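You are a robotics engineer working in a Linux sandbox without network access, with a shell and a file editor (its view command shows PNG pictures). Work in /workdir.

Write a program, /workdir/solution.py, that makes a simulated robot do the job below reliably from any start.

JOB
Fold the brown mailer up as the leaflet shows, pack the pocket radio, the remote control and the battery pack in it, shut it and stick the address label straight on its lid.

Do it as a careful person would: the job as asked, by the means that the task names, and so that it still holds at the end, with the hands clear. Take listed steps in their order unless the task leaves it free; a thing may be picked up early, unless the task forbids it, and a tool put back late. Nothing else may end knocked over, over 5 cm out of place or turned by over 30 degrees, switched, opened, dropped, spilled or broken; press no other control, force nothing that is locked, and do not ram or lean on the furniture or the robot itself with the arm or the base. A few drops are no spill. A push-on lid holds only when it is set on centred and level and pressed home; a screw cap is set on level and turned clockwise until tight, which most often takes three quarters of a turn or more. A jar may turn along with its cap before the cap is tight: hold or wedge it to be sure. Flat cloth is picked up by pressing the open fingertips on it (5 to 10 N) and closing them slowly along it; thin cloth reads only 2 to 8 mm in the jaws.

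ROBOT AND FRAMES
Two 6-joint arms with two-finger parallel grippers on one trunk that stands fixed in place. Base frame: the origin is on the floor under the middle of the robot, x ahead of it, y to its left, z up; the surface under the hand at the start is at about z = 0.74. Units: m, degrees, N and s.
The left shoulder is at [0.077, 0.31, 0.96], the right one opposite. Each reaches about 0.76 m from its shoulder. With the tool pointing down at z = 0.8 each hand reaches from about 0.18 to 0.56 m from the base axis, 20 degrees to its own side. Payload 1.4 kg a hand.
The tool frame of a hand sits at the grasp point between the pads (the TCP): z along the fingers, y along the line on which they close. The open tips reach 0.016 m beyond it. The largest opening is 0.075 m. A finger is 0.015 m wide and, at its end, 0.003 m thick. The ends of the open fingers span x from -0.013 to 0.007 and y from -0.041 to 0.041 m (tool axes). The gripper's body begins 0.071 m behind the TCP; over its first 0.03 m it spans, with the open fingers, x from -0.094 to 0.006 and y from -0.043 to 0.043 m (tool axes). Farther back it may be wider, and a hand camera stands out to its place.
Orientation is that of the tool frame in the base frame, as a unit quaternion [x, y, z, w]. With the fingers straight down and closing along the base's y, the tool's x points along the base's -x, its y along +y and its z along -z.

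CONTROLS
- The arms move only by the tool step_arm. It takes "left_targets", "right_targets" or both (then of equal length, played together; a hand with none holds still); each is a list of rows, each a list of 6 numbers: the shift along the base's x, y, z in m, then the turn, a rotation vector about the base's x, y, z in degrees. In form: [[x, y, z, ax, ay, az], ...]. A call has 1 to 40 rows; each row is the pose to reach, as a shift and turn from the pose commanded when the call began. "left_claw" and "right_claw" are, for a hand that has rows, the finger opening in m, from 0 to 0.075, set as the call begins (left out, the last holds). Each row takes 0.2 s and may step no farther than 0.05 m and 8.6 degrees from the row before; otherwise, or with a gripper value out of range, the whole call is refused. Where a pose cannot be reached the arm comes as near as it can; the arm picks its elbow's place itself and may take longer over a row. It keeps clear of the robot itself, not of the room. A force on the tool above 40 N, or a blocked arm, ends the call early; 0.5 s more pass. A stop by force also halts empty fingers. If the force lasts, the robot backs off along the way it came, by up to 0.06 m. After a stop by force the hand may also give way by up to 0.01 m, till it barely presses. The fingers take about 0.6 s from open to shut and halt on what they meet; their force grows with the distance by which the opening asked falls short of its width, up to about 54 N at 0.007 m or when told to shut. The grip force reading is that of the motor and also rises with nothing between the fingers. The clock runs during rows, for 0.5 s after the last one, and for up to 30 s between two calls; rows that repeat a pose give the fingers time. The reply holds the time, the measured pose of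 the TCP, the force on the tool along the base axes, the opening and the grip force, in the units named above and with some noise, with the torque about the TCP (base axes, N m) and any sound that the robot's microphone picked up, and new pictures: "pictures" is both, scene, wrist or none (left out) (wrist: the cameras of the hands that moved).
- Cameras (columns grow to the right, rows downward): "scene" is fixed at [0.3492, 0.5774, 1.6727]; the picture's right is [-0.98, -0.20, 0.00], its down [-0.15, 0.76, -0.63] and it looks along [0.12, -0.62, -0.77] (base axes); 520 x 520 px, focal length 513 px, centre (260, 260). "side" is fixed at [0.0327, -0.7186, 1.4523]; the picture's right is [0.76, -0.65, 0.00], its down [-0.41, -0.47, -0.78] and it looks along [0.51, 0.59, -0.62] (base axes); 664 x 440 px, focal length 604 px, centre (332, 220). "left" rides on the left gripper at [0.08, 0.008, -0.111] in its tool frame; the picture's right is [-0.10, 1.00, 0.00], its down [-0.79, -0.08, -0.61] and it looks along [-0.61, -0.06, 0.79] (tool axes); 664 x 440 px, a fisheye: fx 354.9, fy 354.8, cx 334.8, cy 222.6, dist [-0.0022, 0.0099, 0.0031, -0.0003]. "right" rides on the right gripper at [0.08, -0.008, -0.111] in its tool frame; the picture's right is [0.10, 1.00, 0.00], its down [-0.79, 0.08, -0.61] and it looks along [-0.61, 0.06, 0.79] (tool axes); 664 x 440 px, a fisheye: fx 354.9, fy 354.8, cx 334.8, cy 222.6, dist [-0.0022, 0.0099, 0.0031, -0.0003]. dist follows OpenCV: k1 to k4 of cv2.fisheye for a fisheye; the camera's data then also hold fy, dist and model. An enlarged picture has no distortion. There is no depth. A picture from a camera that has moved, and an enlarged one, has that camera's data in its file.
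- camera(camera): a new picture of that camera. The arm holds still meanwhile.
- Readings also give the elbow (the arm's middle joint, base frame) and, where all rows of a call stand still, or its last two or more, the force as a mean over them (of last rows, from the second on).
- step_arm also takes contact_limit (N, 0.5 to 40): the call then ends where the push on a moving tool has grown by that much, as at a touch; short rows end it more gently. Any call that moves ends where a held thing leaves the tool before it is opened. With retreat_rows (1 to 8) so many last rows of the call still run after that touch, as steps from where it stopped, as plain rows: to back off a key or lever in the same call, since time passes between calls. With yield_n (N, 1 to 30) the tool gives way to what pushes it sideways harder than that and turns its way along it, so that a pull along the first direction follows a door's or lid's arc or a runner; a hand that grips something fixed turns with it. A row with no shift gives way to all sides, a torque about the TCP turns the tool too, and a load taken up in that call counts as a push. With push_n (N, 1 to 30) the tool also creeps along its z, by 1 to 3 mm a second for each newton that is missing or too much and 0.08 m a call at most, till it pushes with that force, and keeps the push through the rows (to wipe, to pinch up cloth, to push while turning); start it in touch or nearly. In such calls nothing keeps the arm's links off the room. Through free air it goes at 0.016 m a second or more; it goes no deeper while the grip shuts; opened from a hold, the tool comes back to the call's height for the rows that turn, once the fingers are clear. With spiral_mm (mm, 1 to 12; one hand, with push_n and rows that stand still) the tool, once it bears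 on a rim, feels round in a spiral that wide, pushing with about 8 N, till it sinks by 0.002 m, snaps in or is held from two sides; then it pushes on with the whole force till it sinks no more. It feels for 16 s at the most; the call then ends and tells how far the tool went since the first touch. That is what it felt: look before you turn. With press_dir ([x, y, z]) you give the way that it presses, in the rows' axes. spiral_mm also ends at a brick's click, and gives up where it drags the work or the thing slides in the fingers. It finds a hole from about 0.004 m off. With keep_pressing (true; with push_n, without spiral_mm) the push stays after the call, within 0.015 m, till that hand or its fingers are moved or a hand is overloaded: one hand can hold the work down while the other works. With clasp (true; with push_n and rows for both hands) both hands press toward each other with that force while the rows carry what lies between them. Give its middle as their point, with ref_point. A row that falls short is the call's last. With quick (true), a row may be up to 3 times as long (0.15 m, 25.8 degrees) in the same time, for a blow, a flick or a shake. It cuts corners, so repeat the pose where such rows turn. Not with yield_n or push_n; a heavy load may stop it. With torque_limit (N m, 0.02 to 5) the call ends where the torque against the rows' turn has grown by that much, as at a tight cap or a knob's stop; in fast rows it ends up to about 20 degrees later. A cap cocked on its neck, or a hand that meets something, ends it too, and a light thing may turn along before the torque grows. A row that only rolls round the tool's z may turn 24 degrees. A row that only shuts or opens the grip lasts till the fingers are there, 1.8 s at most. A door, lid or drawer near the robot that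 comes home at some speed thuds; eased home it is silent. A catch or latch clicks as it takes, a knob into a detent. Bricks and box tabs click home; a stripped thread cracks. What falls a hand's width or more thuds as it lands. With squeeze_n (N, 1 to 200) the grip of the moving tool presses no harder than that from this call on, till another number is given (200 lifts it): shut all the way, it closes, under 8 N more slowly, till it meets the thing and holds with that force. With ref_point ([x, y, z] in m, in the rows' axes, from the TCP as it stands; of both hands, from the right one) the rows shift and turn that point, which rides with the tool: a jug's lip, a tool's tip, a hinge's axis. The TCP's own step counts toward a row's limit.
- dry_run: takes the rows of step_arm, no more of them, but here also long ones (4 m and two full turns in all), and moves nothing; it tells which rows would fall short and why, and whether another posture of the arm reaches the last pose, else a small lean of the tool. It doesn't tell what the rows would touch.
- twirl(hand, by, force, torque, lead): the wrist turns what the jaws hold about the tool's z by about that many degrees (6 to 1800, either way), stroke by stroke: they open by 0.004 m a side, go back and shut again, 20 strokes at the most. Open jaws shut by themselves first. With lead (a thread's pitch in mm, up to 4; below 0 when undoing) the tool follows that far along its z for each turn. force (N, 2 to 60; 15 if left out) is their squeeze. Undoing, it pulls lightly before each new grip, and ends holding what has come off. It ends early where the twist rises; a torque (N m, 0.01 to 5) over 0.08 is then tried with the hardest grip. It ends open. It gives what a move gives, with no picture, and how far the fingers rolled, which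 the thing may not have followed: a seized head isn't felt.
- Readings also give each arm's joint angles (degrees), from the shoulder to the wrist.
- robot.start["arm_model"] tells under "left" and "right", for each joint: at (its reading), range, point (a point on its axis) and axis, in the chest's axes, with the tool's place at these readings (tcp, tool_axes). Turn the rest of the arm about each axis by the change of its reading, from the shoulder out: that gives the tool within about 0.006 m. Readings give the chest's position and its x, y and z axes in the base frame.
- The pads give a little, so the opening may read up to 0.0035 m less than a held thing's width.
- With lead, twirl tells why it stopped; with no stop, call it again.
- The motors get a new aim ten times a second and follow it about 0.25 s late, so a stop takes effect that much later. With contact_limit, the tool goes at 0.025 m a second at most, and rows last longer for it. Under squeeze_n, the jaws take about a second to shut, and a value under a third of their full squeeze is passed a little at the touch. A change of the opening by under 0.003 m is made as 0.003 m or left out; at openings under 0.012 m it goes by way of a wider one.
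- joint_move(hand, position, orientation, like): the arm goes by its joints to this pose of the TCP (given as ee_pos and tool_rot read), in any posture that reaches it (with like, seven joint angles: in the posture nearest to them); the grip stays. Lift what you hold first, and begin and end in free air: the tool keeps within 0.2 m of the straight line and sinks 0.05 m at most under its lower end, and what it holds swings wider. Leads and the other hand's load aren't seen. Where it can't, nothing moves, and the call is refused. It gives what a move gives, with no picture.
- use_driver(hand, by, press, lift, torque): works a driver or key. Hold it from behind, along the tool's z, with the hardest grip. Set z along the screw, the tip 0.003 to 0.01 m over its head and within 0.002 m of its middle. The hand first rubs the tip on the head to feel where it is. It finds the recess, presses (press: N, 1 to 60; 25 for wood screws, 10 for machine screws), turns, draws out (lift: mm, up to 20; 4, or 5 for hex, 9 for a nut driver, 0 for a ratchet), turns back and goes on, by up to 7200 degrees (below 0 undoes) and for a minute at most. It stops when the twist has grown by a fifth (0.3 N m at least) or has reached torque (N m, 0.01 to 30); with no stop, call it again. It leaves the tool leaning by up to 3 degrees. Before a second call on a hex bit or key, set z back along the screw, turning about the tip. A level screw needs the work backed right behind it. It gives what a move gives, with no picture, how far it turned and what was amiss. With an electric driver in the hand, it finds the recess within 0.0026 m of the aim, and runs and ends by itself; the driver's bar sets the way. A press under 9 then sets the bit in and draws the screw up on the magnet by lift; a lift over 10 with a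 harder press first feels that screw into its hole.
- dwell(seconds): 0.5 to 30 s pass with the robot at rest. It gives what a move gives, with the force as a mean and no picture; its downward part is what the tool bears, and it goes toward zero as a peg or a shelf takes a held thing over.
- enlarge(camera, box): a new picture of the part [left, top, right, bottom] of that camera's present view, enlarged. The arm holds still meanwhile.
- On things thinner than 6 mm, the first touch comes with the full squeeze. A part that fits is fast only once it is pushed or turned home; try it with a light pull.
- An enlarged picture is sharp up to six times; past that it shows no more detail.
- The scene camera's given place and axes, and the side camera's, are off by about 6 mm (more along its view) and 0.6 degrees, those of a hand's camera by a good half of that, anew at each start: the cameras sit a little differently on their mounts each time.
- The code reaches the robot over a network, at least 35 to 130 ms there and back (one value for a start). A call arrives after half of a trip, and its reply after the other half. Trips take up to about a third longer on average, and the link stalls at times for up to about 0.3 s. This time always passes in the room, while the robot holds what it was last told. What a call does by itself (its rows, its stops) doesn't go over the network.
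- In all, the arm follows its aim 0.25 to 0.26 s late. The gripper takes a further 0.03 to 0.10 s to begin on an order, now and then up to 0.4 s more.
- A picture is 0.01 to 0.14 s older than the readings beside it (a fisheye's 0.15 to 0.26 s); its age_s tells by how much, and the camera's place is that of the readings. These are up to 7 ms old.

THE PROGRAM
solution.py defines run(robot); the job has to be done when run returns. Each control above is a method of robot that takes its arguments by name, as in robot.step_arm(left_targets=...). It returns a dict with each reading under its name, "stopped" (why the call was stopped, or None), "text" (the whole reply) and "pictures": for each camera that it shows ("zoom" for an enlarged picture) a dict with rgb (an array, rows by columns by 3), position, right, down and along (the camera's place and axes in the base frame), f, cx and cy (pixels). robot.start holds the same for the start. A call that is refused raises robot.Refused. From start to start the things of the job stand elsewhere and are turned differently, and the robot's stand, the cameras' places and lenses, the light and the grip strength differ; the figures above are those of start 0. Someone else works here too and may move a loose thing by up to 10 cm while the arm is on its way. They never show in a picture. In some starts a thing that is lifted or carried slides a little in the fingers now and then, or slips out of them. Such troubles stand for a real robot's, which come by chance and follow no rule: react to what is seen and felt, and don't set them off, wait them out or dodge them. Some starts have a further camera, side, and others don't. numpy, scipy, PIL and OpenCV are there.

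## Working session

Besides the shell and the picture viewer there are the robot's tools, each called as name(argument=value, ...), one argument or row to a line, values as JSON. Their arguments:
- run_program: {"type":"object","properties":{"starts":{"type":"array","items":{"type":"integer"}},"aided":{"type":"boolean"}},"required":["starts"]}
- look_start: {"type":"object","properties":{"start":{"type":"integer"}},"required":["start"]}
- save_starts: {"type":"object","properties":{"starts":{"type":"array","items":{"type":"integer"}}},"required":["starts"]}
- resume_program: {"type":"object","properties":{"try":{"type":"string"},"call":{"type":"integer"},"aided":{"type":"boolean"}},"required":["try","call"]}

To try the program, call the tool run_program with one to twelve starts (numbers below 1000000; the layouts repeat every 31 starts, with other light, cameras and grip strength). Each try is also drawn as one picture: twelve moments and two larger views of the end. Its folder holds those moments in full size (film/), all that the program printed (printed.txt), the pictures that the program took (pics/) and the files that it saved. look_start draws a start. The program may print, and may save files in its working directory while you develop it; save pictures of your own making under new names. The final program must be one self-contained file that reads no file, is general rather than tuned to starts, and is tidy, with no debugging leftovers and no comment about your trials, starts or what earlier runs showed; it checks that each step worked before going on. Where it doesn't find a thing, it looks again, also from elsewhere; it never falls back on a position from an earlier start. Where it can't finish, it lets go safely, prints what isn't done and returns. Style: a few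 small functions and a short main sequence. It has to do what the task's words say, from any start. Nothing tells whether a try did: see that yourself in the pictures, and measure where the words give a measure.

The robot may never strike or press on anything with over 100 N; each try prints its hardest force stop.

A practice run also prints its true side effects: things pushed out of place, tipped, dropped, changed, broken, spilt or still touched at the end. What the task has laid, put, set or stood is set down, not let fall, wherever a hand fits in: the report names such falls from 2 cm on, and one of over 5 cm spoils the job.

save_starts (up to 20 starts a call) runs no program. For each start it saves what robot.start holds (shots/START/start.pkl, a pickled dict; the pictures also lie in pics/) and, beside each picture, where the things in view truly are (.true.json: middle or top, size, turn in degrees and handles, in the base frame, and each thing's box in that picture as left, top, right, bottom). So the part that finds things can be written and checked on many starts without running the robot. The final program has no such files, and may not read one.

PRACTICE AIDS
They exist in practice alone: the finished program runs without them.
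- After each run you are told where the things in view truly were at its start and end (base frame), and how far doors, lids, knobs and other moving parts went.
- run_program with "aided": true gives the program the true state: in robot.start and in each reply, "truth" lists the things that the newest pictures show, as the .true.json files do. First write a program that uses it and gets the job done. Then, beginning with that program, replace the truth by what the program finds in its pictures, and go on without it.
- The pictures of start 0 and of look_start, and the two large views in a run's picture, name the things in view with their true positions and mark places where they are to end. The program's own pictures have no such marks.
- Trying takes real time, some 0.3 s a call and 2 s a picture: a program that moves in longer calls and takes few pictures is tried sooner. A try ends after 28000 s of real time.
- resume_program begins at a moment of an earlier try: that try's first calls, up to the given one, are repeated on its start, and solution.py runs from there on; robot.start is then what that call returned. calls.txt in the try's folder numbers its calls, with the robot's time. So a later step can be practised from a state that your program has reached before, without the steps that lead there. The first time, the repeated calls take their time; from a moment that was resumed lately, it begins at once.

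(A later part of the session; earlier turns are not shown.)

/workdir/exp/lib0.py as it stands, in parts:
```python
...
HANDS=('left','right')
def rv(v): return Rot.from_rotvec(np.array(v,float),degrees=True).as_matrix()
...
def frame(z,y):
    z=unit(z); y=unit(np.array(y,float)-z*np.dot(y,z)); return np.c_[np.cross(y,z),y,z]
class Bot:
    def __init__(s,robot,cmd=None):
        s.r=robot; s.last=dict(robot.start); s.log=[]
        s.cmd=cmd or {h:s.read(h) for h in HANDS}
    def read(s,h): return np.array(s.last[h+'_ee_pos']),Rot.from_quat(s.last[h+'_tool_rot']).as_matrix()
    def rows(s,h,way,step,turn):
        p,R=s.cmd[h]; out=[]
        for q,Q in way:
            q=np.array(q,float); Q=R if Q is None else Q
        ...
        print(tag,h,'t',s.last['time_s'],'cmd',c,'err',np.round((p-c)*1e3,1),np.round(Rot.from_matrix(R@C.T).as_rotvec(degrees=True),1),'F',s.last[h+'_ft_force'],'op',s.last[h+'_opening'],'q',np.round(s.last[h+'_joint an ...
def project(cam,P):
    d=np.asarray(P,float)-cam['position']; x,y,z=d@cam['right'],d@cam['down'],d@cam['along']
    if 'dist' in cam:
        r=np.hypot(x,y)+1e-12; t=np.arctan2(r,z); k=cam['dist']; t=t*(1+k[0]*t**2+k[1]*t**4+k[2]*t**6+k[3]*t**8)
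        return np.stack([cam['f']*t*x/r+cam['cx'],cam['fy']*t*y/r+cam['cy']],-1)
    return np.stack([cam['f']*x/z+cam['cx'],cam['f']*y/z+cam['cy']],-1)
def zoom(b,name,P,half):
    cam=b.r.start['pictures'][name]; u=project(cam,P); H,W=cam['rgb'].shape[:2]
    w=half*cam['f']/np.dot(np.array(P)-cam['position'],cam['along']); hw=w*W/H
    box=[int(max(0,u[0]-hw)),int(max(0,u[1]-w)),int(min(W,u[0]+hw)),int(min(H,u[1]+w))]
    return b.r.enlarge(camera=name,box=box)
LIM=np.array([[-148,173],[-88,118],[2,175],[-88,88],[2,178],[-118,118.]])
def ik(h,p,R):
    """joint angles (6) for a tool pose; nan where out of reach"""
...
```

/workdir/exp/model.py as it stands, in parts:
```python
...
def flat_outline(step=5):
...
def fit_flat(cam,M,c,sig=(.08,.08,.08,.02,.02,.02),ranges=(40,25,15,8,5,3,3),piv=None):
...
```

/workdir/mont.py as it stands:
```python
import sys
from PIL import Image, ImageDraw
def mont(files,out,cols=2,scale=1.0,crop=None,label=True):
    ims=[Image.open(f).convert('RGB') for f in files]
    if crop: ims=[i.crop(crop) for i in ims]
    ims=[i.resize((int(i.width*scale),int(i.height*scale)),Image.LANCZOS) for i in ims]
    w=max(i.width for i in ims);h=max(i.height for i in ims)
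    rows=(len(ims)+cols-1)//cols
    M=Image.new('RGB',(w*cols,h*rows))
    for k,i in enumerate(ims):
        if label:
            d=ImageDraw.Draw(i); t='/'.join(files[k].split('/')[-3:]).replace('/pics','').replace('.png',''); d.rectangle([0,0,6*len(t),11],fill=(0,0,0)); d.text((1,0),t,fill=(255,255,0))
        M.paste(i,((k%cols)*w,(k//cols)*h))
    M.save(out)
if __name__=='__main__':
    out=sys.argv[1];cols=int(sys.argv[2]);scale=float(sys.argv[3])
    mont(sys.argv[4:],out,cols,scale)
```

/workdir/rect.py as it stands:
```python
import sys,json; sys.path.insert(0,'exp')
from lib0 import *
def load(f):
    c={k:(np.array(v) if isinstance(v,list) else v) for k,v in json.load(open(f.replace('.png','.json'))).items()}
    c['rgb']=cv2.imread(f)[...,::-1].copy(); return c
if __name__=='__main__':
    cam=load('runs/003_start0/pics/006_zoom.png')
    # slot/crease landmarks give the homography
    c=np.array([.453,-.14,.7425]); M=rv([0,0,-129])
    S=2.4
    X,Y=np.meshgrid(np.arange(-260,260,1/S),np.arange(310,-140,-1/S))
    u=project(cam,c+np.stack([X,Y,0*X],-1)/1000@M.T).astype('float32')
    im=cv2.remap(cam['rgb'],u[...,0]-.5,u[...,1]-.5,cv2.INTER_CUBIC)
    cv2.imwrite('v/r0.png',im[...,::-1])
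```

run_program(
  starts=[14],
)

```text
start 14: the program ran to its end; ended at 164 s after 55 calls; force stops 0; side effects: none; picture: runs/006_start14/film.png
truly, at the start (base frame, m): brown mailer middle [0.376, -0.081, 0.741], turned -82.0 degrees; pocket radio middle [0.334, 0.216, 0.748], turned -82.0 degrees; brown mailer inside top [0.38, -0.08, 0.743], turned -82.0 degrees; remote control middle [0.462, 0.275, 0.748], turned -116.0 degrees; battery pack middle [0.545, 0.192, 0.748], turned -96.0 degrees; address label middle [0.449, -0.428, 0.815], turned -71.0 degrees; brown mailer front wall middle [0.289, -0.093, 0.741], turned to 0.0 degrees (shut 90.0, open 0.0); brown mailer right front ear middle [0.306, -0.21, 0.741], turned to -0.0 degrees (shut 90.0, open 0.0); brown mailer right outer wall middle [0.393, -0.212, 0.741], turned to -0.0 degrees (shut 90.0, open 0.0); brown mailer left front ear middle [0.274, 0.025, 0.741], turned to -0.0 degrees (shut 90.0, open 0.0); brown mailer right wall top middle [0.398, -0.249, 0.741], turned to 0.0 degrees (shut 90.0, open 0.0); brown mailer back wall middle [0.463, -0.069, 0.741], turned to -0.0 degrees (shut 90.0, open 0.0); brown mailer left outer wall middle [0.358, 0.05, 0.741], turned to -0.0 degrees (shut 90.0, open 0.0); brown mailer right back ear middle [0.477, -0.187, 0.741], turned to 0.0 degrees (shut 90.0, open 0.0); brown mailer right inner wall middle [0.403, -0.286, 0.741], turned to 0.0 degrees (shut 90.0, open 0.0); brown mailer left wall top middle [0.353, 0.087, 0.741], turned to 0.0 degrees (shut 90.0, open 0.0)
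truly, at the end (base frame, m): brown mailer middle [0.376, -0.081, 0.741], turned -82.0 degrees; pocket radio middle [0.334, 0.216, 0.748], turned -82.0 degrees; brown mailer inside top [0.38, -0.08, 0.743], turned -82.0 degrees; remote control middle [0.462, 0.275, 0.748], turned -116.0 degrees; battery pack middle [0.545, 0.192, 0.748], turned -96.0 degrees; address label middle [0.449, -0.428, 0.815], turned -71.0 degrees; brown mailer right inner wall middle [0.403, -0.286, 0.741], turned to 0.0 degrees (shut 90.0, open 0.0); brown mailer right front ear middle [0.306, -0.21, 0.741], turned to -0.0 degrees (shut 90.0, open 0.0); brown mailer right wall top middle [0.398, -0.249, 0.741], turned to 0.0 degrees (shut 90.0, open 0.0); brown mailer right outer wall middle [0.393, -0.212, 0.741], turned to -0.0 degrees (shut 90.0, open 0.0); label feeder middle [0.485, -0.416, 0.777], turned -71.0 degrees; brown mailer left inner wall middle [0.348, 0.124, 0.741], turned to 0.0 degrees (shut 90.0, open 0.0); brown mailer right back ear middle [0.477, -0.187, 0.741], turned to 0.0 degrees (shut 90.0, open 0.0); brown mailer front wall middle [0.289, -0.093, 0.741], turned to 0.0 degrees (shut 90.0, open 0.0); brown mailer left wall top middle [0.353, 0.087, 0.741], turned to 0.0 degrees (shut 90.0, open 0.0); brown mailer left outer wall middle [0.358, 0.05, 0.741], turned to -0.0 degrees (shut 90.0, open 0.0)
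truly, parts that move: brown mailer front wall turns from 90 (shut) to 0 (open) degrees: 0 at the start, 0 to 0 on the way, 0 at the end; brown mailer right front ear turns from 90 (shut) to 0 (open) degrees: -0 at the start, -0 to -0 on the way, -0 at the end; brown mailer right outer wall turns from 90 (shut) to 0 (open) degrees: -0 at the start, -0 to -0 on the way, -0 at the end; brown mailer left front ear turns from 90 (shut) to 0 (open) degrees: -0 at the start, -0 to -0 on the way, -0 at the end; brown mailer right wall top turns from 90 (shut) to 0 (open) degrees: 0 at the start, 0 to 0 on the way, 0 at the end; brown mailer back wall turns from 90 (shut) to 0 (open) degrees: -0 at the start, -0 to -0 on the way, -0 at the end; brown mailer left outer wall turns from 90 (shut) to 0 (open) degrees: -0 at the start, -0 to -0 on the way, -0 at the end; brown mailer right back ear turns from 90 (shut) to 0 (open) degrees: 0 at the start, 0 to 0 on the way, 0 at the end
```

```bash
cd /workdir; cat >> exp/lib0.py <<'E'
def fk(h,q):
    sg=1 if h=='right' else -1
    R=rv([0,0,sg*q[0]]); p=np.array([.06,-sg*.3,.96])+R@[.02,0,0]
    for a,L in ((q[1],.264),(q[2]-13.76,.2522),(q[3]+13.76,.0739)):
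        R=R@rv([0,a,0]); p=p+R[:,2]*L
    R=R@rv([sg*(q[4]-90),0,0])@rv([0,0,sg*q[5]])
    return p+R@[.0444,0,.1662],R
E
cat > cal.py <<'E'
from rect import *
exec(open('exp/model.py').read())
from scipy.optimize import least_squares
D=pickle.load(open('runs/006_start14/D.pkl','rb'))
c=np.array([.376,-.081,.7413]); M=rv([0,0,-82])
O=[]
for h,cmd,r,cam in D:
    p=np.array(r[h+'_ee_pos']); R=Rot.from_quat(r[h+'_tool_rot']).as_matrix()
    q=ik(h,p,R); p2,R2=fk(h,q); assert abs(p2-p).max()<1e-6 and abs(R2-R).max()<1e-6,(p,p2,R,R2)
    x,P,ok,res=fit_flat(cam,M,c,piv=p)
    C=np.c_[cam['right'],cam['down'],cam['along']]
    O.append(dict(h=h,q=q,qr=np.delete(r[h+'_joint angles'],2),qc=ik(h,*cmd),x=x,ok=ok,uv=project(cam,P),res=res,cam={k:v for k,v in cam.items() if k!='rgb'},p=p,R=R,mount=(R.T@(cam['position']-p),R.T@C),F=r[h+'_ft_force']))
    print(h,np.round(-np.degrees(x[:3]),1),np.round(-x[3:]*1e3,1),ok.sum(),np.round(np.mean(abs(res)),2),np.round(q),np.round(q-O[-1]['qr'],1),np.round(q-O[-1]['qc'],1)) if len(O)%3==0 else 0
pickle.dump(O,open('O.pkl','wb'))
print(np.mean([o['mount'][0] for o in O[:26]],0),np.std([o['mount'][0] for o in O[:26]],0),np.mean([o['mount'][1] for o in O[:26]],0))
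print(np.mean([o['mount'][0] for o in O[26:]],0),np.mean([o['mount'][1] for o in O[26:]],0))
E
python3 cal.py
```

```text
left [-1.3  0.1  0.5] [-5.6 -4.1 -0.9] 161 0.12 [ 64.  57.  42.  68. 113.  -7.] [ 0.   0.4 -0.7  0.3  0.1  0.1] [-0.  -0.5 -0.3  0.5 -0.3  0.3]
left [-1.   0.3 -0.2] [-4.8 -4.   2.6] 162 0.08 [ 54.  52.  49.  52.  98. -20.] [ 0.   0.1 -0.3  0.1 -0.  -0. ] [ 0.4 -0.8  0.8 -0.4  0.5  0.3]
left [-0.9 -0.2 -0.1] [-1.3  0.8  4.8] 118 0.1 [54. 40. 83. 12. 80. 21.] [-0.  -0.  -0.1  0.1  0.1 -0. ] [-0.3 -0.8  0.6 -0.1 -0.4 -0.4]
left [-1.1 -0.5  0.4] [-4.  -0.9  6.1] 229 0.11 [ 47.  19. 117.   9.  78.  -8.] [ 0.1  0.1 -0.1  0.1  0.   0.1] [-0.2 -0.4  0.3 -0.6  0.4  0.2]
left [-1.4 -1.   0.4] [-3.5 -3.9  7.1] 172 0.12 [ 37.  28.  91.  37. 100.  39.] [-0.1  0.1 -0.2  0.1 -0.1 -0.2] [ 0.3  0.6 -0.2 -0.4  0.6 -0.4]
left [-1.3 -1.3  0.9] [ 1.3 -1.2  4.4] 148 0.13 [40. 58. 55. 55. 92. 58.] [-0.1 -0.  -0.  -0.1 -0.  -0. ] [-0.1 -1.2  1.5 -1.   0.5 -0.2]
left [-1.2 -0.4  0.6] [-7.5 -6.2  2.7] 180 0.18 [ 47.  42.  73.  47. 104. -23.] [ 0.  -0.1  0.  -0.1  0.1  0. ] [ 0.3 -0.9  1.  -0.7 -0.  -0.2]
left [-0.7 -0.3 -0.3] [-6.6 -2.3  4.3] 100 0.09 [ 44.  48.  62.  25.  86. -23.] [ 0.   0.2 -0.3  0.2 -0.1 -0.1] [ 0.1 -1.   1.1 -0.7  0.4  0.2]
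right [ 0.4  0.3 -1.9] [-1.9 -2.3 -2.2] 102 0.09 [ 45.  36.  88.  22. 116.  -1.] [-0.   0.1 -0.3  0.2 -0.1  0.1] [-0.  -0.9  0.   1.  -0.5  0.6]
right [-1.   0.8 -2.7] [-0.9 -7.9 -0.6] 152 0.13 [ 46.  19. 119.  28.  85. -72.] [-0.  -0.   0.  -0.1 -0.1 -0. ] [-0.4 -0.5 -0.2  0.2  0.1 -0.1]
right [-0.7  1.1 -2.4] [-0.5 -6.6  1.6] 174 0.2 [ 42.  18. 122.  26.  88. -41.] [ 0.   0.   0.  -0.   0.   0.1] [-0.1 -0.1 -0.2 -0.3 -0.2 -0.2]
right [-1.5  2.1 -2.1] [-0.1 -7.9  0.1] 139 0.19 [  36.    8.  129.   29.   72. -111.] [ 0.2 -0.   0.   0.   0.1  0.2] [ 0.2  0.5 -0.2  0.2  0.5  0.4]
right [-1.5  1.  -2.3] [-0.9 -7.4 -1.3] 98 0.2 [ 48.  65.  34.  77.  88. -72.] [ 0.  -0.1  0.2 -0.1  0.   0. ] [-0.1 -0.5  0.2 -0.3 -0.5  0.2]
right [-1.   2.4 -2. ] [-2.9 -2.7  2.5] 195 0.11 [ 17.  33.  93.  51.  55. -72.] [ 0.1 -0.1  0.  -0.1 -0.   0.2] [ 0.2 -0.6  0.7 -0.6  0.2  0.4]
right [-0.7  0.3 -2.5] [ 2.7 -5.5  1.6] 205 0.11 [ 39.  19. 102.  48.  99.  83.] [-0.1  0.1 -0.   0.  -0.1 -0.1] [-0.3  0.6 -0.  -0.1 -0.4 -0.3]
right [-1.9  1.4 -2.4] [-0.7 -8.6 -1.7] 121 0.17 [ 45.  25. 108.  29.  69. -76.] [ 0.1 -0.  -0.  -0.1  0.   0. ] [-0.1 -0.7  0.6 -0.3  0.6  0.4]
right [-0.8  1.1 -2.7] [-0.5 -2.6  1.8] 198 0.13 [ 36.  15. 117.  28.  83.   6.] [-0.   0.  -0.1 -0.  -0.   0. ] [ 0.1 -0.4  0.4 -0.9 -0.1 -0.2]
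[ 0.0801  0.0076 -0.1108] [0.0004 0.0005 0.0002] [[-0.098  -0.7877 -0.6082]
 [ 0.9952 -0.0776 -0.0598]
 [-0.     -0.6111  0.7915]]
[ 0.0807 -0.0081 -0.1088] [[ 0.0972 -0.7865 -0.6098]
 [ 0.9953  0.0764  0.0602]
 [-0.0008 -0.6128  0.7902]]
```

```bash
cd /workdir; cat > cal2.py <<'E'
from rect import *
exec(open('exp/model.py').read())
from scipy.optimize import least_squares
O=pickle.load(open('O.pkl','rb'))
P0,N0=flat_outline()
def torques(q):
    s=lambda a:np.sin(np.radians(a)); pit=q[1]+q[2]+q[3]; c5=s(q[4])
    t5=-np.cos(np.radians(q[4]))*np.cos(np.radians(pit))*.1
    t4=s(pit)*(.07+.1*c5); t3=t4+s(q[1]+q[2]-13.76)*.45; t2=t3+s(q[1])*.75
    return np.array([0,t2,t3,t4,t5,0])
def run(h,mode,sub=None):
    Oh=[o for o in O if o['h']==h]
    def pose(x,o):
        q=o['q']+x[:6]
        if 'f' in mode: q=q+x[15:21]*torques(o['q'])
        if 'b' in mode: q=q+x[21:27]*np.tanh((o['q']-o['qc'])/.2)
        if 'g' in mode: q=q+x[27:33]*np.tanh(torques(o['q'])/.02)
        if 's' in mode: q=q+x[33:39]*(o['q']-[40,40,80,40,90,0])/100
        return fk(h,q)
    def f(x,Os):
        out=[]
        M=rv([0,0,-82+x[14]]); P=P0@M.T+[.376+x[12]/1e3,-.081+x[13]/1e3,.7413]
        for o in Os:
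            p,R=pose(x,o); C=R@rv(x[9:12])@o['mount'][1]
            cam=dict(o['cam'],position=p+R@(o['mount'][0]+x[6:9]/1e3),right=C[:,0],down=C[:,1],along=C[:,2])
            out.append((project(cam,P[o['ok']][::6])-o['uv'][o['ok']][::6]).ravel())
        return out
    sig=np.r_[[3]*6,[3]*3,[.4]*3,.5,.5,.4,[2]*24]
    Os=Oh if sub is None else Oh[:sub]
    x=least_squares(lambda x:np.r_[np.concatenate(f(x,Os))*.3,x/sig],np.zeros(39),loss='soft_l1').x
    e=[]
    for o in Oh:
        p,R=pose(x,o); C=R@rv(x[9:12])@o['mount'][1]; cp=p+R@(o['mount'][0]+x[6:9]/1e3)
        # tcp seen in the blank's frame: by model and by the picture
        M=rv([0,0,-82+x[14]]); a=M.T@(p-[.376+x[12]/1e3,-.081+x[13]/1e3,.7413])
        loc=C.T@(p-cp); C0=np.c_[o['cam']['right'],o['cam']['down'],o['cam']['along']]
        w=o['cam']['position']+C0@loc
        w=Rot.from_rotvec(o['x'][:3]).as_matrix().T@(w-o['p']-o['x'][3:])+o['p']
        e.append((rv([0,0,-82]).T@(w-[.376,-.081,.7413])-a)*1e3)
    e=np.array(e)
    print(h,mode,sub,'px',np.round(np.sqrt(np.mean(np.concatenate(f(x,Oh))**2)),2),'tcp rms',np.round(np.sqrt((e**2).mean(0)),1),'max',np.round(abs(e).max(0),1))
    print('    dq',np.round(x[:6],2),'mount',np.round(x[6:12],1),np.round(x[12:15],1),*[ (m,np.round(x[15+6*'fbgs'.index(m):][:6],2)) for m in mode])
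for h in HANDS:
    for m in ['','f','fb','fg','fs']: run(h,m)
    run(h,'',5)
E
time python3 cal2.py
```

```text
left  None px 1.52 tcp rms [1.6 2.8 1.4] max [3.9 6.2 3.2]
    dq [-0.06  0.62 -0.19 -1.27 -0.62  0.38] mount [-0.6 -1.9 -7.5  0.4 -0.3  0. ] [ 1.5 -3.  -0.4]
left f None px 1.39 tcp rms [1.6 2.5 1.3] max [3.4 5.7 2.7]
    dq [-0.11 -1.56  1.16 -1.49 -0.53  0.46] mount [-0.6 -1.8 -4.6  0.4 -0.3  0.1] [ 0.1 -0.1 -0.3] ('f', array([-0.  ,  1.09, -0.14,  1.69,  6.22,  0.  ]))
left fb None px 0.91 tcp rms [1.4 2.  1.2] max [3.6 4.6 2.3]
    dq [-0.06 -1.43  0.84 -1.47 -0.43  0.46] mount [-1.  -2.  -4.   0.4 -0.2  0.1] [ 0.7 -0.8 -0.4] ('f', array([-0.  ,  0.98,  0.23,  1.62,  2.19, -0.  ])) ('b', array([ 0.21, -0.04, -0.04,  0.05,  0.04, -0.11]))
left fg None px 1.37 tcp rms [1.7 2.5 1.3] max [3.7 5.5 2.6]
    dq [-0.15 -1.19  0.89 -1.53 -0.59  0.45] mount [-0.6 -2.1 -3.9  0.3 -0.4  0.1] [ 0.2 -0.2 -0.2] ('f', array([-0.  ,  1.15, -0.35,  1.72,  0.36,  0.  ])) ('g', array([-0.  , -0.51,  0.39,  0.13,  0.27,  0.  ]))
left fs None px 1.31 tcp rms [1.6 2.3 1.2] max [3.3 5.7 2.5]
    dq [-0.01  0.17  1.55 -1.99 -0.43  0.5 ] mount [-1.  -1.7 -5.6  0.4 -0.4  0. ] [ 0.3 -0.2 -0.3] ('f', array([ 0.  , -0.71, -0.24,  2.66,  1.08, -0.  ])) ('s', array([-0.57,  0.75, -0.92, -0.27, -0.92,  0.  ]))
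left  5 px 2.07 tcp rms [2.3 3.2 1.4] max [4.8 7.4 3.3]
    dq [-0.26  0.18  0.63 -1.61 -0.72  1.14] mount [-0.2 -3.3 -8.  -0.  -0.2  0.1] [ 0.2 -0.4  0.3]
right  None px 1.52 tcp rms [1.8 2.2 2. ] max [3.6 7.4 7.9]
    dq [-0.44  0.2  -0.26  1.57  0.27  2.8 ] mount [ 1.2  1.6 -2.1  0.1 -0.4 -0. ] [-5.  -0.3 -0.8]
right f None px 1.32 tcp rms [1.4 1.9 1.8] max [2.3 6.  7.3]
    dq [-0.16 -1.07  0.59  1.25  0.35  2.75] mount [ 0.6  1.7 -1.6  0.1 -0.3 -0. ] [-7.5 -0.3 -0.5] ('f', array([ 0.  ,  0.86, -0.28,  4.22,  0.08,  0.  ]))
right fb None px 1.25 tcp rms [1.4 1.8 1.8] max [2.7 5.6 7.6]
    dq [-0.27 -0.9   0.38  1.3   0.36  2.7 ] mount [ 0.3  1.7 -1.4  0.1 -0.4 -0. ] [-6.3 -0.3 -0.6] ('f', array([ 0.  ,  0.82, -0.18,  3.65, -0.5 , -0.  ])) ('b', array([ 0.12,  0.01, -0.02,  0.01,  0.05,  0.  ]))
right fg None px 1.27 tcp rms [1.4 1.7 1.8] max [2.5 5.9 7.6]
    dq [-0.2  -0.83  0.36  1.18  0.35  2.65] mount [ 0.5  1.6 -0.5  0.  -0.4 -0. ] [-6.9 -0.3 -0.4] ('f', array([ 0.  ,  0.93, -0.35,  3.56, -4.4 , -0.  ])) ('g', array([ 0.  , -0.36,  0.16,  0.3 ,  0.32,  0.  ]))
right fs None px 1.23 tcp rms [1.6 1.7 1.7] max [2.8 5.5 7.1]
    dq [-0.86  0.53 -1.53  1.58  0.28  2.82] mount [ 0.5  2.  -1.7  0.2 -0.4 -0. ] [-0.7 -0.2 -1.2] ('f', array([ 0.  ,  0.21,  1.01,  2.41,  0.51, -0.  ])) ('s', array([-1.59,  0.1 ,  0.35, -0.03, -0.06, -0.03]))
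right  5 px 2.92 tcp rms [2.7 2.4 2.1] max [6.  8.6 6.7]
    dq [-0.51  1.02 -0.97  1.15  0.85  2.33] mount [ 0.5  0.4 -4.4 -0.4  0.1  0. ] [-0.4 -0.1 -0.6]
real	0m13.286s
user	0m24.851s
sys	0m0.056s
```

```bash
cd /workdir; cat > t.py <<'E'
from rect import *
D=pickle.load(open('runs/006_start14/D.pkl','rb'))
for h in HANDS:
    Dh=[d for d in D if d[0]==h]; E=[];V=[];Q=[]
    for a,b in zip(Dh,Dh[1:]):
        (p0,R0),(p1,R1)=a[1],b[1]
        w=Rot.from_matrix(R1@R0.T).as_rotvec(degrees=True); n=max(np.ceil(np.linalg.norm(p1-p0)/.04),np.ceil(np.linalg.norm(w)/8))
        k=1-1/n
        v=ik(h,p1,R1)-ik(h,p0+(p1-p0)*k,rv(w*k)@R0)
        r=b[2]; q=ik(h,r[h+'_ee_pos'],Rot.from_quat(r[h+'_tool_rot']).as_matrix())
        E.append(q-ik(h,p1,R1)); V.append(v); Q.append(q)
    E=np.array(E);V=np.array(V)
    for j in range(6):
        o=np.argsort(V[:,j]); print(h,j,' '.join('%.1f:%.1f'%(V[i,j],E[i,j]) for i in o[::2]))
E
python3 t.py
```

```text
left 0 -4.0:0.3 -1.7:0.2 -1.6:0.4 -0.6:0.4 -0.5:0.3 -0.3:0.1 -0.1:-0.1 0.2:-0.1 0.6:-0.2 1.1:-0.4 1.4:-0.3 2.4:-0.0 5.1:0.2
left 1 -4.7:0.6 -3.3:0.5 -1.1:1.1 -0.1:0.0 0.7:-0.4 0.9:-0.1 1.0:-0.2 1.6:-0.6 2.1:-0.9 2.8:-0.8 3.1:-1.0 5.0:-1.0 9.5:-0.2
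left 2 -15.5:-0.4 -6.5:1.1 -6.4:0.8 -5.4:0.4 -2.6:0.4 -1.9:0.4 -1.2:0.5 -1.0:0.6 -0.8:0.2 0.6:-0.3 4.0:-0.3 4.4:-0.5 5.0:-0.5
left 3 -11.5:0.8 -1.6:0.4 -0.3:-0.0 0.3:-0.1 0.6:0.3 1.1:-0.0 1.5:-1.0 1.8:-0.3 2.1:-0.4 2.9:-0.4 3.7:-0.7 5.9:-0.4 9.0:-0.7
left 4 -5.0:0.0 -4.2:0.3 -2.2:0.4 -1.2:0.4 -0.9:0.3 -0.6:0.5 0.1:-0.2 0.3:-0.4 1.0:-0.3 1.8:-0.0 2.3:-0.3 2.8:-0.4 6.5:-0.2
left 5 -10.1:0.4 -7.7:0.2 -7.4:0.4 -6.8:0.2 -6.2:0.5 -5.2:0.3 -0.1:-0.1 0.7:-0.4 6.4:-0.2 6.9:-0.4 7.5:-0.3 8.1:0.0 8.9:-0.4
right 0 -4.7:-0.2 -3.6:0.3 -2.2:0.2 -1.3:0.2 -0.8:0.2 -0.6:0.2 -0.4:0.2 0.4:-0.4 0.7:-0.1 0.9:-0.1 1.8:-0.1 2.9:0.0 6.1:0.1
right 1 -5.4:0.5 -3.2:0.5 -2.8:0.5 -1.0:0.6 -0.2:0.6 0.2:-0.5 0.5:-0.1 1.4:-0.6 1.6:-0.6 2.8:-0.7 4.0:-0.3 4.9:-1.1 9.2:-1.1
right 2 -14.2:0.9 -9.4:1.0 -5.8:0.4 -3.1:0.2 -2.2:0.5 -0.8:0.2 -0.4:0.4 0.4:-0.2 0.8:-0.4 1.2:-0.3 3.3:-0.2 4.2:-0.6 9.0:-0.3
right 3 -7.7:-0.2 -4.8:0.6 -0.8:0.2 -0.2:-0.1 0.8:0.1 2.0:-0.5 2.1:-0.3 2.6:-0.4 2.8:0.2 3.7:0.0 5.9:-0.3 7.6:-0.6 9.2:-0.3
right 4 -7.3:0.7 -6.1:0.0 -4.0:0.3 -1.3:0.2 -1.0:0.6 -0.4:-0.1 0.1:-0.3 0.4:-0.3 1.2:-0.6 1.7:-0.6 2.9:-0.3 6.2:-0.5 9.3:-0.5
right 5 -10.3:0.1 -9.6:0.2 -8.9:0.2 -6.9:0.4 -1.1:0.2 1.1:-0.4 3.5:-0.4 6.4:-0.4 6.5:-0.2 6.7:-0.2 7.5:-0.6 9.1:-0.2 9.5:-0.2
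```

```bash
cd /workdir
cat > t.py <<'E'
s=open('exp/lib0.py').read()
head=s[:s.index('class Bot')]; tail=s[s.index('def project'):]
mid='''
LAG=np.array([.25,.65,.45,.4,.35,.3]); SAG=np.array([0,.9,0,2.6,0,0])
def torques(q):
    s=lambda a:np.sin(np.radians(a)); pit=q[1]+q[2]+q[3]
    t4=s(pit)*(.07+.1*s(q[4])); t3=t4+s(q[1]+q[2]-13.76)*.45
    return np.array([0,t3+s(q[1])*.75,t3,t4,0,0])
TIP=np.array([0,0,.016])
class Bot:
    def __init__(s,robot,cal):
        s.r=robot; s.last=dict(robot.start); s.cal=cal; s.truth={}; s.n=0
        s.cmd={h:s.read(h) for h in HANDS}; s.lag={h:np.zeros(6) for h in HANDS}
        s.aim={h:s.pose(h) for h in HANDS}
    def read(s,h): return np.array(s.last[h+'_ee_pos']),Rot.from_quat(s.last[h+'_tool_rot']).as_matrix()
    def pose(s,h):
        q=ik(h,*s.read(h)); p,R=fk(h,q+s.cal[h][:6]+SAG*torques(q)); return p+R@TIP+s.cal[h][6:9]/1e3,R
    def joints(s,h,p,R):
        q=ik(h,p-R@TIP-s.cal[h][6:9]/1e3,R)-s.cal[h][:6]; return q-SAG*torques(q)
    def rows(s,h,way,step,turn):
        p,R=s.aim[h]; out=[]
        for q,Q in way:
            q=np.array(q,float); Q=R if Q is None else Q
            w=Rot.from_matrix(Q@R.T).as_rotvec(degrees=True)
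            n=int(max(1,np.ceil(np.linalg.norm(q-p)/step-1e-6),np.ceil(np.linalg.norm(w)/turn-1e-6)))
            out+=[(p+(q-p)*k/n,rv(w*k/n)@R) for k in range(1,n+1)]
            p,R=q,Q
        return out
    def go(s,left=None,right=None,step=.03,turn=6,hold=0,**kw):
        P={h:s.rows(h,w,step,turn) for h,w in (('left',left),('right',right)) if w is not None}
        n=max(len(v) for v in P.values())+hold; C={}
        for h in P:
            P[h]+= [P[h][-1]]*(n-len(P[h])); C[h]=[]; q0=s.joints(h,*s.aim[h])
            for w in P[h]:
                q=s.joints(h,*w)
                if not (np.all(q>LIM[:,0]+1) and np.all(q<LIM[:,1]-1)): raise RuntimeError(f'reach {h} {w[0]} {q}')
                s.lag[h]=np.clip(s.lag[h]+3*(q-q0),-LAG,LAG); q0=q
                C[h].append(fk(h,q+s.lag[h]))
        for a in range(0,n,40):
            k=dict(kw)
            if a+40<n: k.pop('pictures',None)
            for h in P:
                p,R=s.cmd[h]
                k[h+'_targets']=[[*map(float,q-p),*map(float,Rot.from_matrix(Q@R.T).as_rotvec(degrees=True))] for q,Q in C[h][a:a+40]]
                s.cmd[h]=C[h][a:a+40][-1]; s.aim[h]=P[h][a:a+40][-1]
            r=s.r.step_arm(**k); s.last.update(r); s.n+=1
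            for k in r:
                if 'reach' in k or 'sound' in k or 'hear' in k or 'click' in k: print('  !',k,r[k])
            if r['stopped']:
                print('STOP',r['stopped'])
                for h in P: s.cmd[h]=s.read(h); s.aim[h]=s.pose(h)
                break
        return r
    def show(s,h,tag=''):
        p,R=s.pose(h); c,C=s.aim[h]
        print(tag,h[0],'tip',np.round(s.M.T@(p-s.c)*1e3,1),'err',np.round(s.M.T@(p-c)*1e3,1),'F',np.round(s.M.T@s.last[h+'_ft_force'],0),'op',s.last[h+'_opening'])
    def P(s,x,y,z): return s.c+s.M@[x,y,z]/1e3
    def W(s,pos,z=(0,0,-1),y=(0,1,0)): return s.P(*pos),s.M@frame(z,y)
    def look(s,tag='',cam='side',at=(0,30,30),half=.16):
        r=zoom(s,cam,s.P(*at),half); o=''
        for t in r.get('truth',[]):
            if 'now' in t: o+=' %s=%.0f'%(''.join(w[:1] if w in('left','right') else w[:2] for w in t['name'].split()[2:]),t['now']) if abs(t['now'])>.6 else ''
            elif t['name']=='brown mailer': o+=' M%s/%.0f/%.0f'%(np.round(s.M.T@(t['centre']-s.c)*1e3).astype(int),t['yaw'],t['tilt'])
        print(tag,'>',o)
def start14(robot):
    b=Bot(robot,{'left':np.array([-.06,-1.3,.9,-1.5,-.45,.46,-.7,.8,0]),'right':np.array([-.27,-.95,.3,1.35,.36,2.7,6.3,.3,0])})
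    b.c=np.array([.376,-.081,.74]); b.M=rv([0,0,-82.5]); return b
'''
open('exp/lib1.py','w').write(head+mid+tail)
E
python3 t.py
cat > exp/e4.py <<'E'
def run(robot):
    b=start14(robot); W=b.W
    print(robot.start['pictures']['side']['position'],robot.start['pictures']['scene']['position'])
    HL=dict(z=(.5,.2,-.85),y=(-.5,.85,0))
    b.go(left=[W((-40,0,150),**HL)],right=[W((262,0,150),y=(-1,0,0))],left_claw=0,right_claw=.04)
    b.go(left=[W((-40,0,20),**HL)],right=[W((230,0,20),y=(-1,0,0))]); b.show('left'); b.show('right')
    for z in (8,4,0,-4,-8):
        b.go(left=[W((-40,0,z),**HL)],right=[W((230,0,z),y=(-1,0,0))],hold=2); b.show('left',z); b.show('right',z)
        if z==0: b.look(at=(200,0,10),half=.08)
    b.go(right=[W((230,0,-1),y=(-1,0,0))],hold=1); b.show('right')
    for x,z in ((222,-1),(218,-1),(215,2),(214,8),(211,16),(205,30),(195,50)):
        b.go(right=[W((x,0,z),y=(-1,0,0))],step=.004); b.show('right'); b.look(at=(200,0,10),half=.08)
E
cat exp/lib1.py exp/e4.py > solution.py
```

```text
(no output)
```

run_program(
  starts=[14],
  aided=true,
)

```text
start 14: the program ran to its end; ended at 21 s after 23 calls; force stops 0; side effects: ml box is still touched; picture: runs/007_start14/film.png
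truly, at the start (base frame, m): brown mailer middle [0.376, -0.081, 0.741], turned -82.0 degrees; pocket radio middle [0.334, 0.216, 0.748], turned -82.0 degrees; brown mailer inside top [0.38, -0.08, 0.743], turned -82.0 degrees; remote control middle [0.462, 0.275, 0.748], turned -116.0 degrees; battery pack middle [0.545, 0.192, 0.748], turned -96.0 degrees; address label middle [0.449, -0.428, 0.815], turned -71.0 degrees; brown mailer front wall middle [0.289, -0.093, 0.741], turned to 0.0 degrees (shut 90.0, open 0.0); brown mailer right front ear middle [0.306, -0.21, 0.741], turned to -0.0 degrees (shut 90.0, open 0.0); brown mailer right outer wall middle [0.393, -0.212, 0.741], turned to -0.0 degrees (shut 90.0, open 0.0); brown mailer left front ear middle [0.274, 0.025, 0.741], turned to -0.0 degrees (shut 90.0, open 0.0); brown mailer right wall top middle [0.398, -0.249, 0.741], turned to 0.0 degrees (shut 90.0, open 0.0); brown mailer back wall middle [0.463, -0.069, 0.741], turned to -0.0 degrees (shut 90.0, open 0.0); brown mailer left outer wall middle [0.358, 0.05, 0.741], turned to -0.0 degrees (shut 90.0, open 0.0); brown mailer right back ear middle [0.477, -0.187, 0.741], turned to 0.0 degrees (shut 90.0, open 0.0); brown mailer right inner wall middle [0.403, -0.286, 0.741], turned to 0.0 degrees (shut 90.0, open 0.0); brown mailer left wall top middle [0.353, 0.087, 0.741], turned to 0.0 degrees (shut 90.0, open 0.0)
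truly, at the end (base frame, m): brown mailer middle [0.379, -0.085, 0.741], turned -82.0 degrees; pocket radio middle [0.334, 0.216, 0.748], turned -82.0 degrees; brown mailer inside top [0.383, -0.084, 0.743], turned -82.0 degrees; remote control middle [0.462, 0.275, 0.748], turned -116.0 degrees; battery pack middle [0.545, 0.192, 0.748], turned -96.0 degrees; address label middle [0.449, -0.428, 0.815], turned -71.0 degrees; brown mailer right inner wall middle [0.406, -0.289, 0.742], turned to 0.1 degrees (shut 90.0, open 0.0); brown mailer right wall top middle [0.402, -0.253, 0.742], turned to -0.1 degrees (shut 90.0, open 0.0); brown mailer right outer wall middle [0.397, -0.216, 0.742], turned to 0.0 degrees (shut 90.0, open 0.0); brown mailer left outer wall middle [0.361, 0.047, 0.742], turned to 0.0 degrees (shut 90.0, open 0.0); brown mailer front wall middle [0.292, -0.096, 0.742], turned to 0.0 degrees (shut 90.0, open 0.0); brown mailer back wall middle [0.466, -0.073, 0.741], turned to 0.0 degrees (shut 90.0, open 0.0); brown mailer left front ear middle [0.277, 0.022, 0.742], turned to 0.0 degrees (shut 90.0, open 0.0); brown mailer left back ear middle [0.449, 0.045, 0.742], turned to 0.0 degrees (shut 90.0, open 0.0); brown mailer left wall top middle [0.356, 0.084, 0.742], turned to -0.0 degrees (shut 90.0, open 0.0); brown mailer right front ear middle [0.309, -0.214, 0.742], turned to 0.0 degrees (shut 90.0, open 0.0)
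truly, parts that move: brown mailer front wall turns from 90 (shut) to 0 (open) degrees: 0 at the start, 0 to 0 on the way, 0 at the end; brown mailer right front ear turns from 90 (shut) to 0 (open) degrees: -0 at the start, -0 to -0 on the way, 0 at the end; brown mailer right outer wall turns from 90 (shut) to 0 (open) degrees: -0 at the start, -0 to -0 on the way, 0 at the end; brown mailer left front ear turns from 90 (shut) to 0 (open) degrees: -0 at the start, -0 to -0 on the way, 0 at the end; brown mailer right wall top turns from 90 (shut) to 0 (open) degrees: 0 at the start, -0.1 to 0 on the way, -0.1 at the end; brown mailer back wall turns from 90 (shut) to 0 (open) degrees: -0 at the start, -0 to -0 on the way, 0 at the end; brown mailer left outer wall turns from 90 (shut) to 0 (open) degrees: -0 at the start, -0 to -0 on the way, 0 at the end; brown mailer right back ear turns from 90 (shut) to 0 (open) degrees: 0 at the start, 0 to 0 on the way, 0 at the end
[0.1253 0.4773 1.6785] [ 0.2436 -0.729   1.5158]
 l tip [-41.3  -1.7  19.5] err [-1.3 -1.7 -0.5] F [ 0. -1.  1.] op 0.0
 r tip [229.1   0.7  19.8] err [-0.9  0.7 -0.2] F [-0.  1.  0.] op 0.04
8 l tip [-41.9  -2.3   6.6] err [-1.9 -2.3 -1.4] F [ 0. -1.  2.] op 0.0
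8 r tip [228.8  -0.3   6.9] err [-1.2 -0.3 -1.1] F [0. 1. 2.] op 0.04
4 l tip [-41.   -1.7   6.4] err [-1.  -1.7  2.4] F [-0. -1.  2.] op 0.0
4 r tip [229.2   0.    3.9] err [-0.8  0.  -0.1] F [1. 0. 2.] op 0.04
0 l tip [-41.   -1.4   6.1] err [-1.  -1.4  6.1] F [-3. -2.  6.] op 0.0
0 r tip [229.    0.1   3.4] err [-1.   0.1  3.4] F [ 1. -1.  5.] op 0.0398
 >  M[0 0 1]/-82/0
-4 l tip [-41.   -1.6   5.9] err [-1.  -1.6  9.9] F [-4. -3.  9.] op 0.0
-4 r tip [229.2   0.2   3.1] err [-0.8  0.2  7.1] F [0. 0. 6.] op 0.0398
-8 l tip [-40.7  -2.    5.7] err [-0.7 -2.  13.7] F [-6. -3. 11.] op 0.0
-8 r tip [229.2   0.2   2.7] err [-0.8  0.2 10.7] F [ 1. -1.  9.] op 0.0398
 r tip [229.3   0.3   3.6] err [-0.7  0.3  4.6] F [ 1. -1.  1.] op 0.0398
 r tip [228.2   0.6   4. ] err [6.2 0.6 5. ] F [3. 1. 3.] op 0.0398
 >  M[1 0 1]/-82/0
 r tip [227.7   0.8   4.7] err [9.7 0.8 5.7] F [4. 3. 2.] op 0.0398
 >  M[1 0 1]/-82/0
 r tip [218.4  -1.6   4.3] err [ 3.4 -1.6  2.3] F [ 0. -2. -0.] op 0.04
 >  M[3 2 1]/-82/0
 r tip [214.   -3.2   6.1] err [-0.  -3.2 -1.9] F [ 0. -0. -1.] op 0.04
 >  M[3 3 1]/-82/0
 r tip [211.1  -0.9  14.7] err [ 0.1 -0.9 -1.3] F [ 0. -1. -2.] op 0.04
 >  M[3 3 1]/-82/0
 r tip [205.5  -0.6  28.6] err [ 0.5 -0.6 -1.4] F [ 0.  0. -2.] op 0.04
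 >  M[3 3 1]/-82/0
 r tip [194.8  -0.6  49.1] err [-0.2 -0.6 -0.9] F [ 1. -0. -1.] op 0.04
 >  M[4 2 1]/-82/0
```

```bash
cd /workdir; d=runs/007_start14/pics; python3 mont.py v/a.png 2 0.9 $(ls $d/*zoom.png | sed -n '1p;3p;4p;6p')
```

```text
(no output)
```

View /workdir/v/a.png

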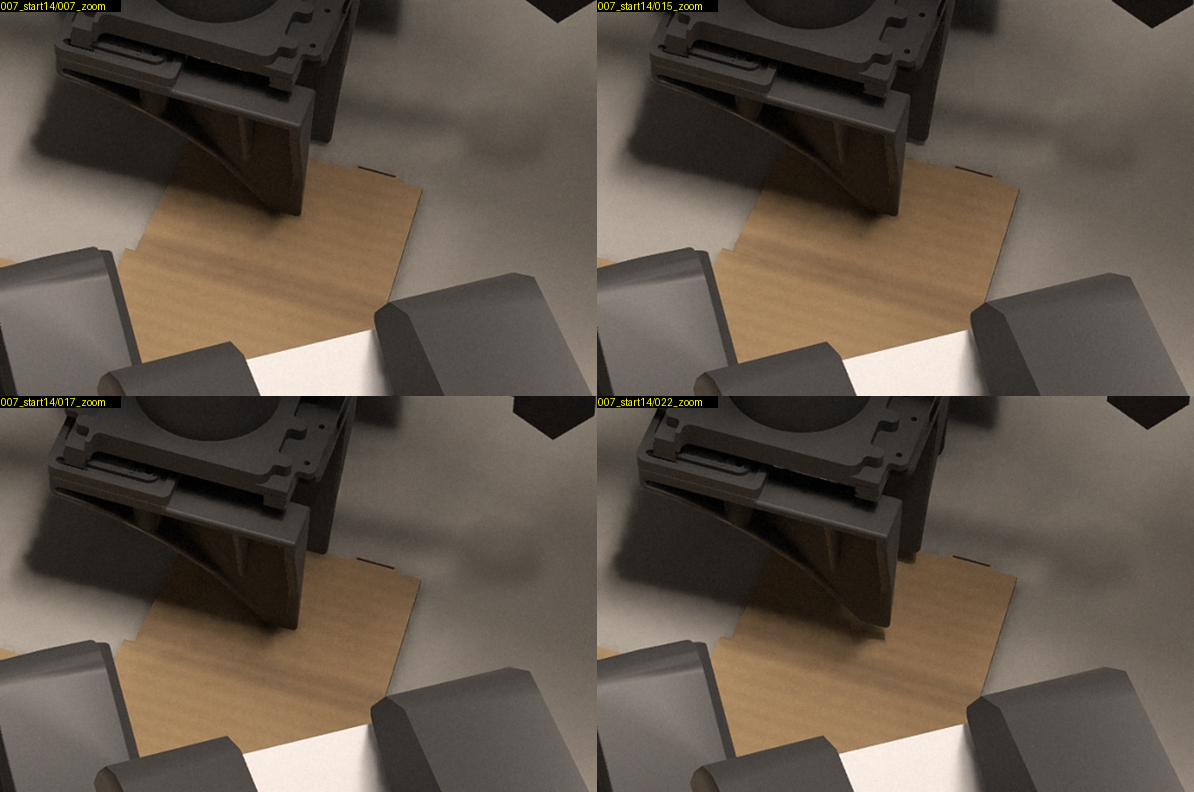

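```bash
cd /workdir; python3 - <<'E'
s=open('exp/lib1.py').read()
s=s.replace("def W(s,pos,z=(0,0,-1),y=(0,1,0)): return s.P(*pos),s.M@frame(z,y)","def W(s,pos,z=(0,0,-1),y=(0,1,0),f=(0,0,0)): R=s.M@frame(z,y); return s.P(*pos)-R@f/1e3,R")
s+='''
def sd(a): return np.sin(np.radians(a))
def cd(a): return np.cos(np.radians(a))
'''
open('exp/lib1.py','w').write(s)
E
cat > exp/e4.py <<'E'
def run(robot):
    b=start14(robot); W=b.W
    HL=dict(z=(.5,.2,-.85),y=(-.5,.85,0))
    b.go(left=[W((-40,0,150),**HL)],right=[W((262,0,150),y=(-1,0,0))],left_claw=0,right_claw=.04)
    b.go(left=[W((-40,0,20),**HL)]); b.go(left=[W((-40,0,-8),**HL)]);
    for a,op in ((15,40),(35,40),(50,40),(25,0)):
        H=dict(z=(-sd(a),0,-cd(a)),y=(-1,0,0),f=(0,-op/2,0))
        b.go(right=[W((255,0,40),**H)],right_claw=op/1e3); b.go(right=[W((252,0,-2),**H)],step=.01); b.show('right',(a,op))
        for x,z in ((240,-2),(232,-2),(230,4),(229,12),(222,25)):
            b.go(right=[W((x,0,z),**H)],step=.004); b.show('right')
            if z!=-2: b.look(at=(200,0,10),half=.08)
        b.go(right=[W((255,0,40),**H)]); b.look(at=(200,0,10),half=.08)
E
cat exp/lib1.py exp/e4.py > solution.py
```

```text
(no output)
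```

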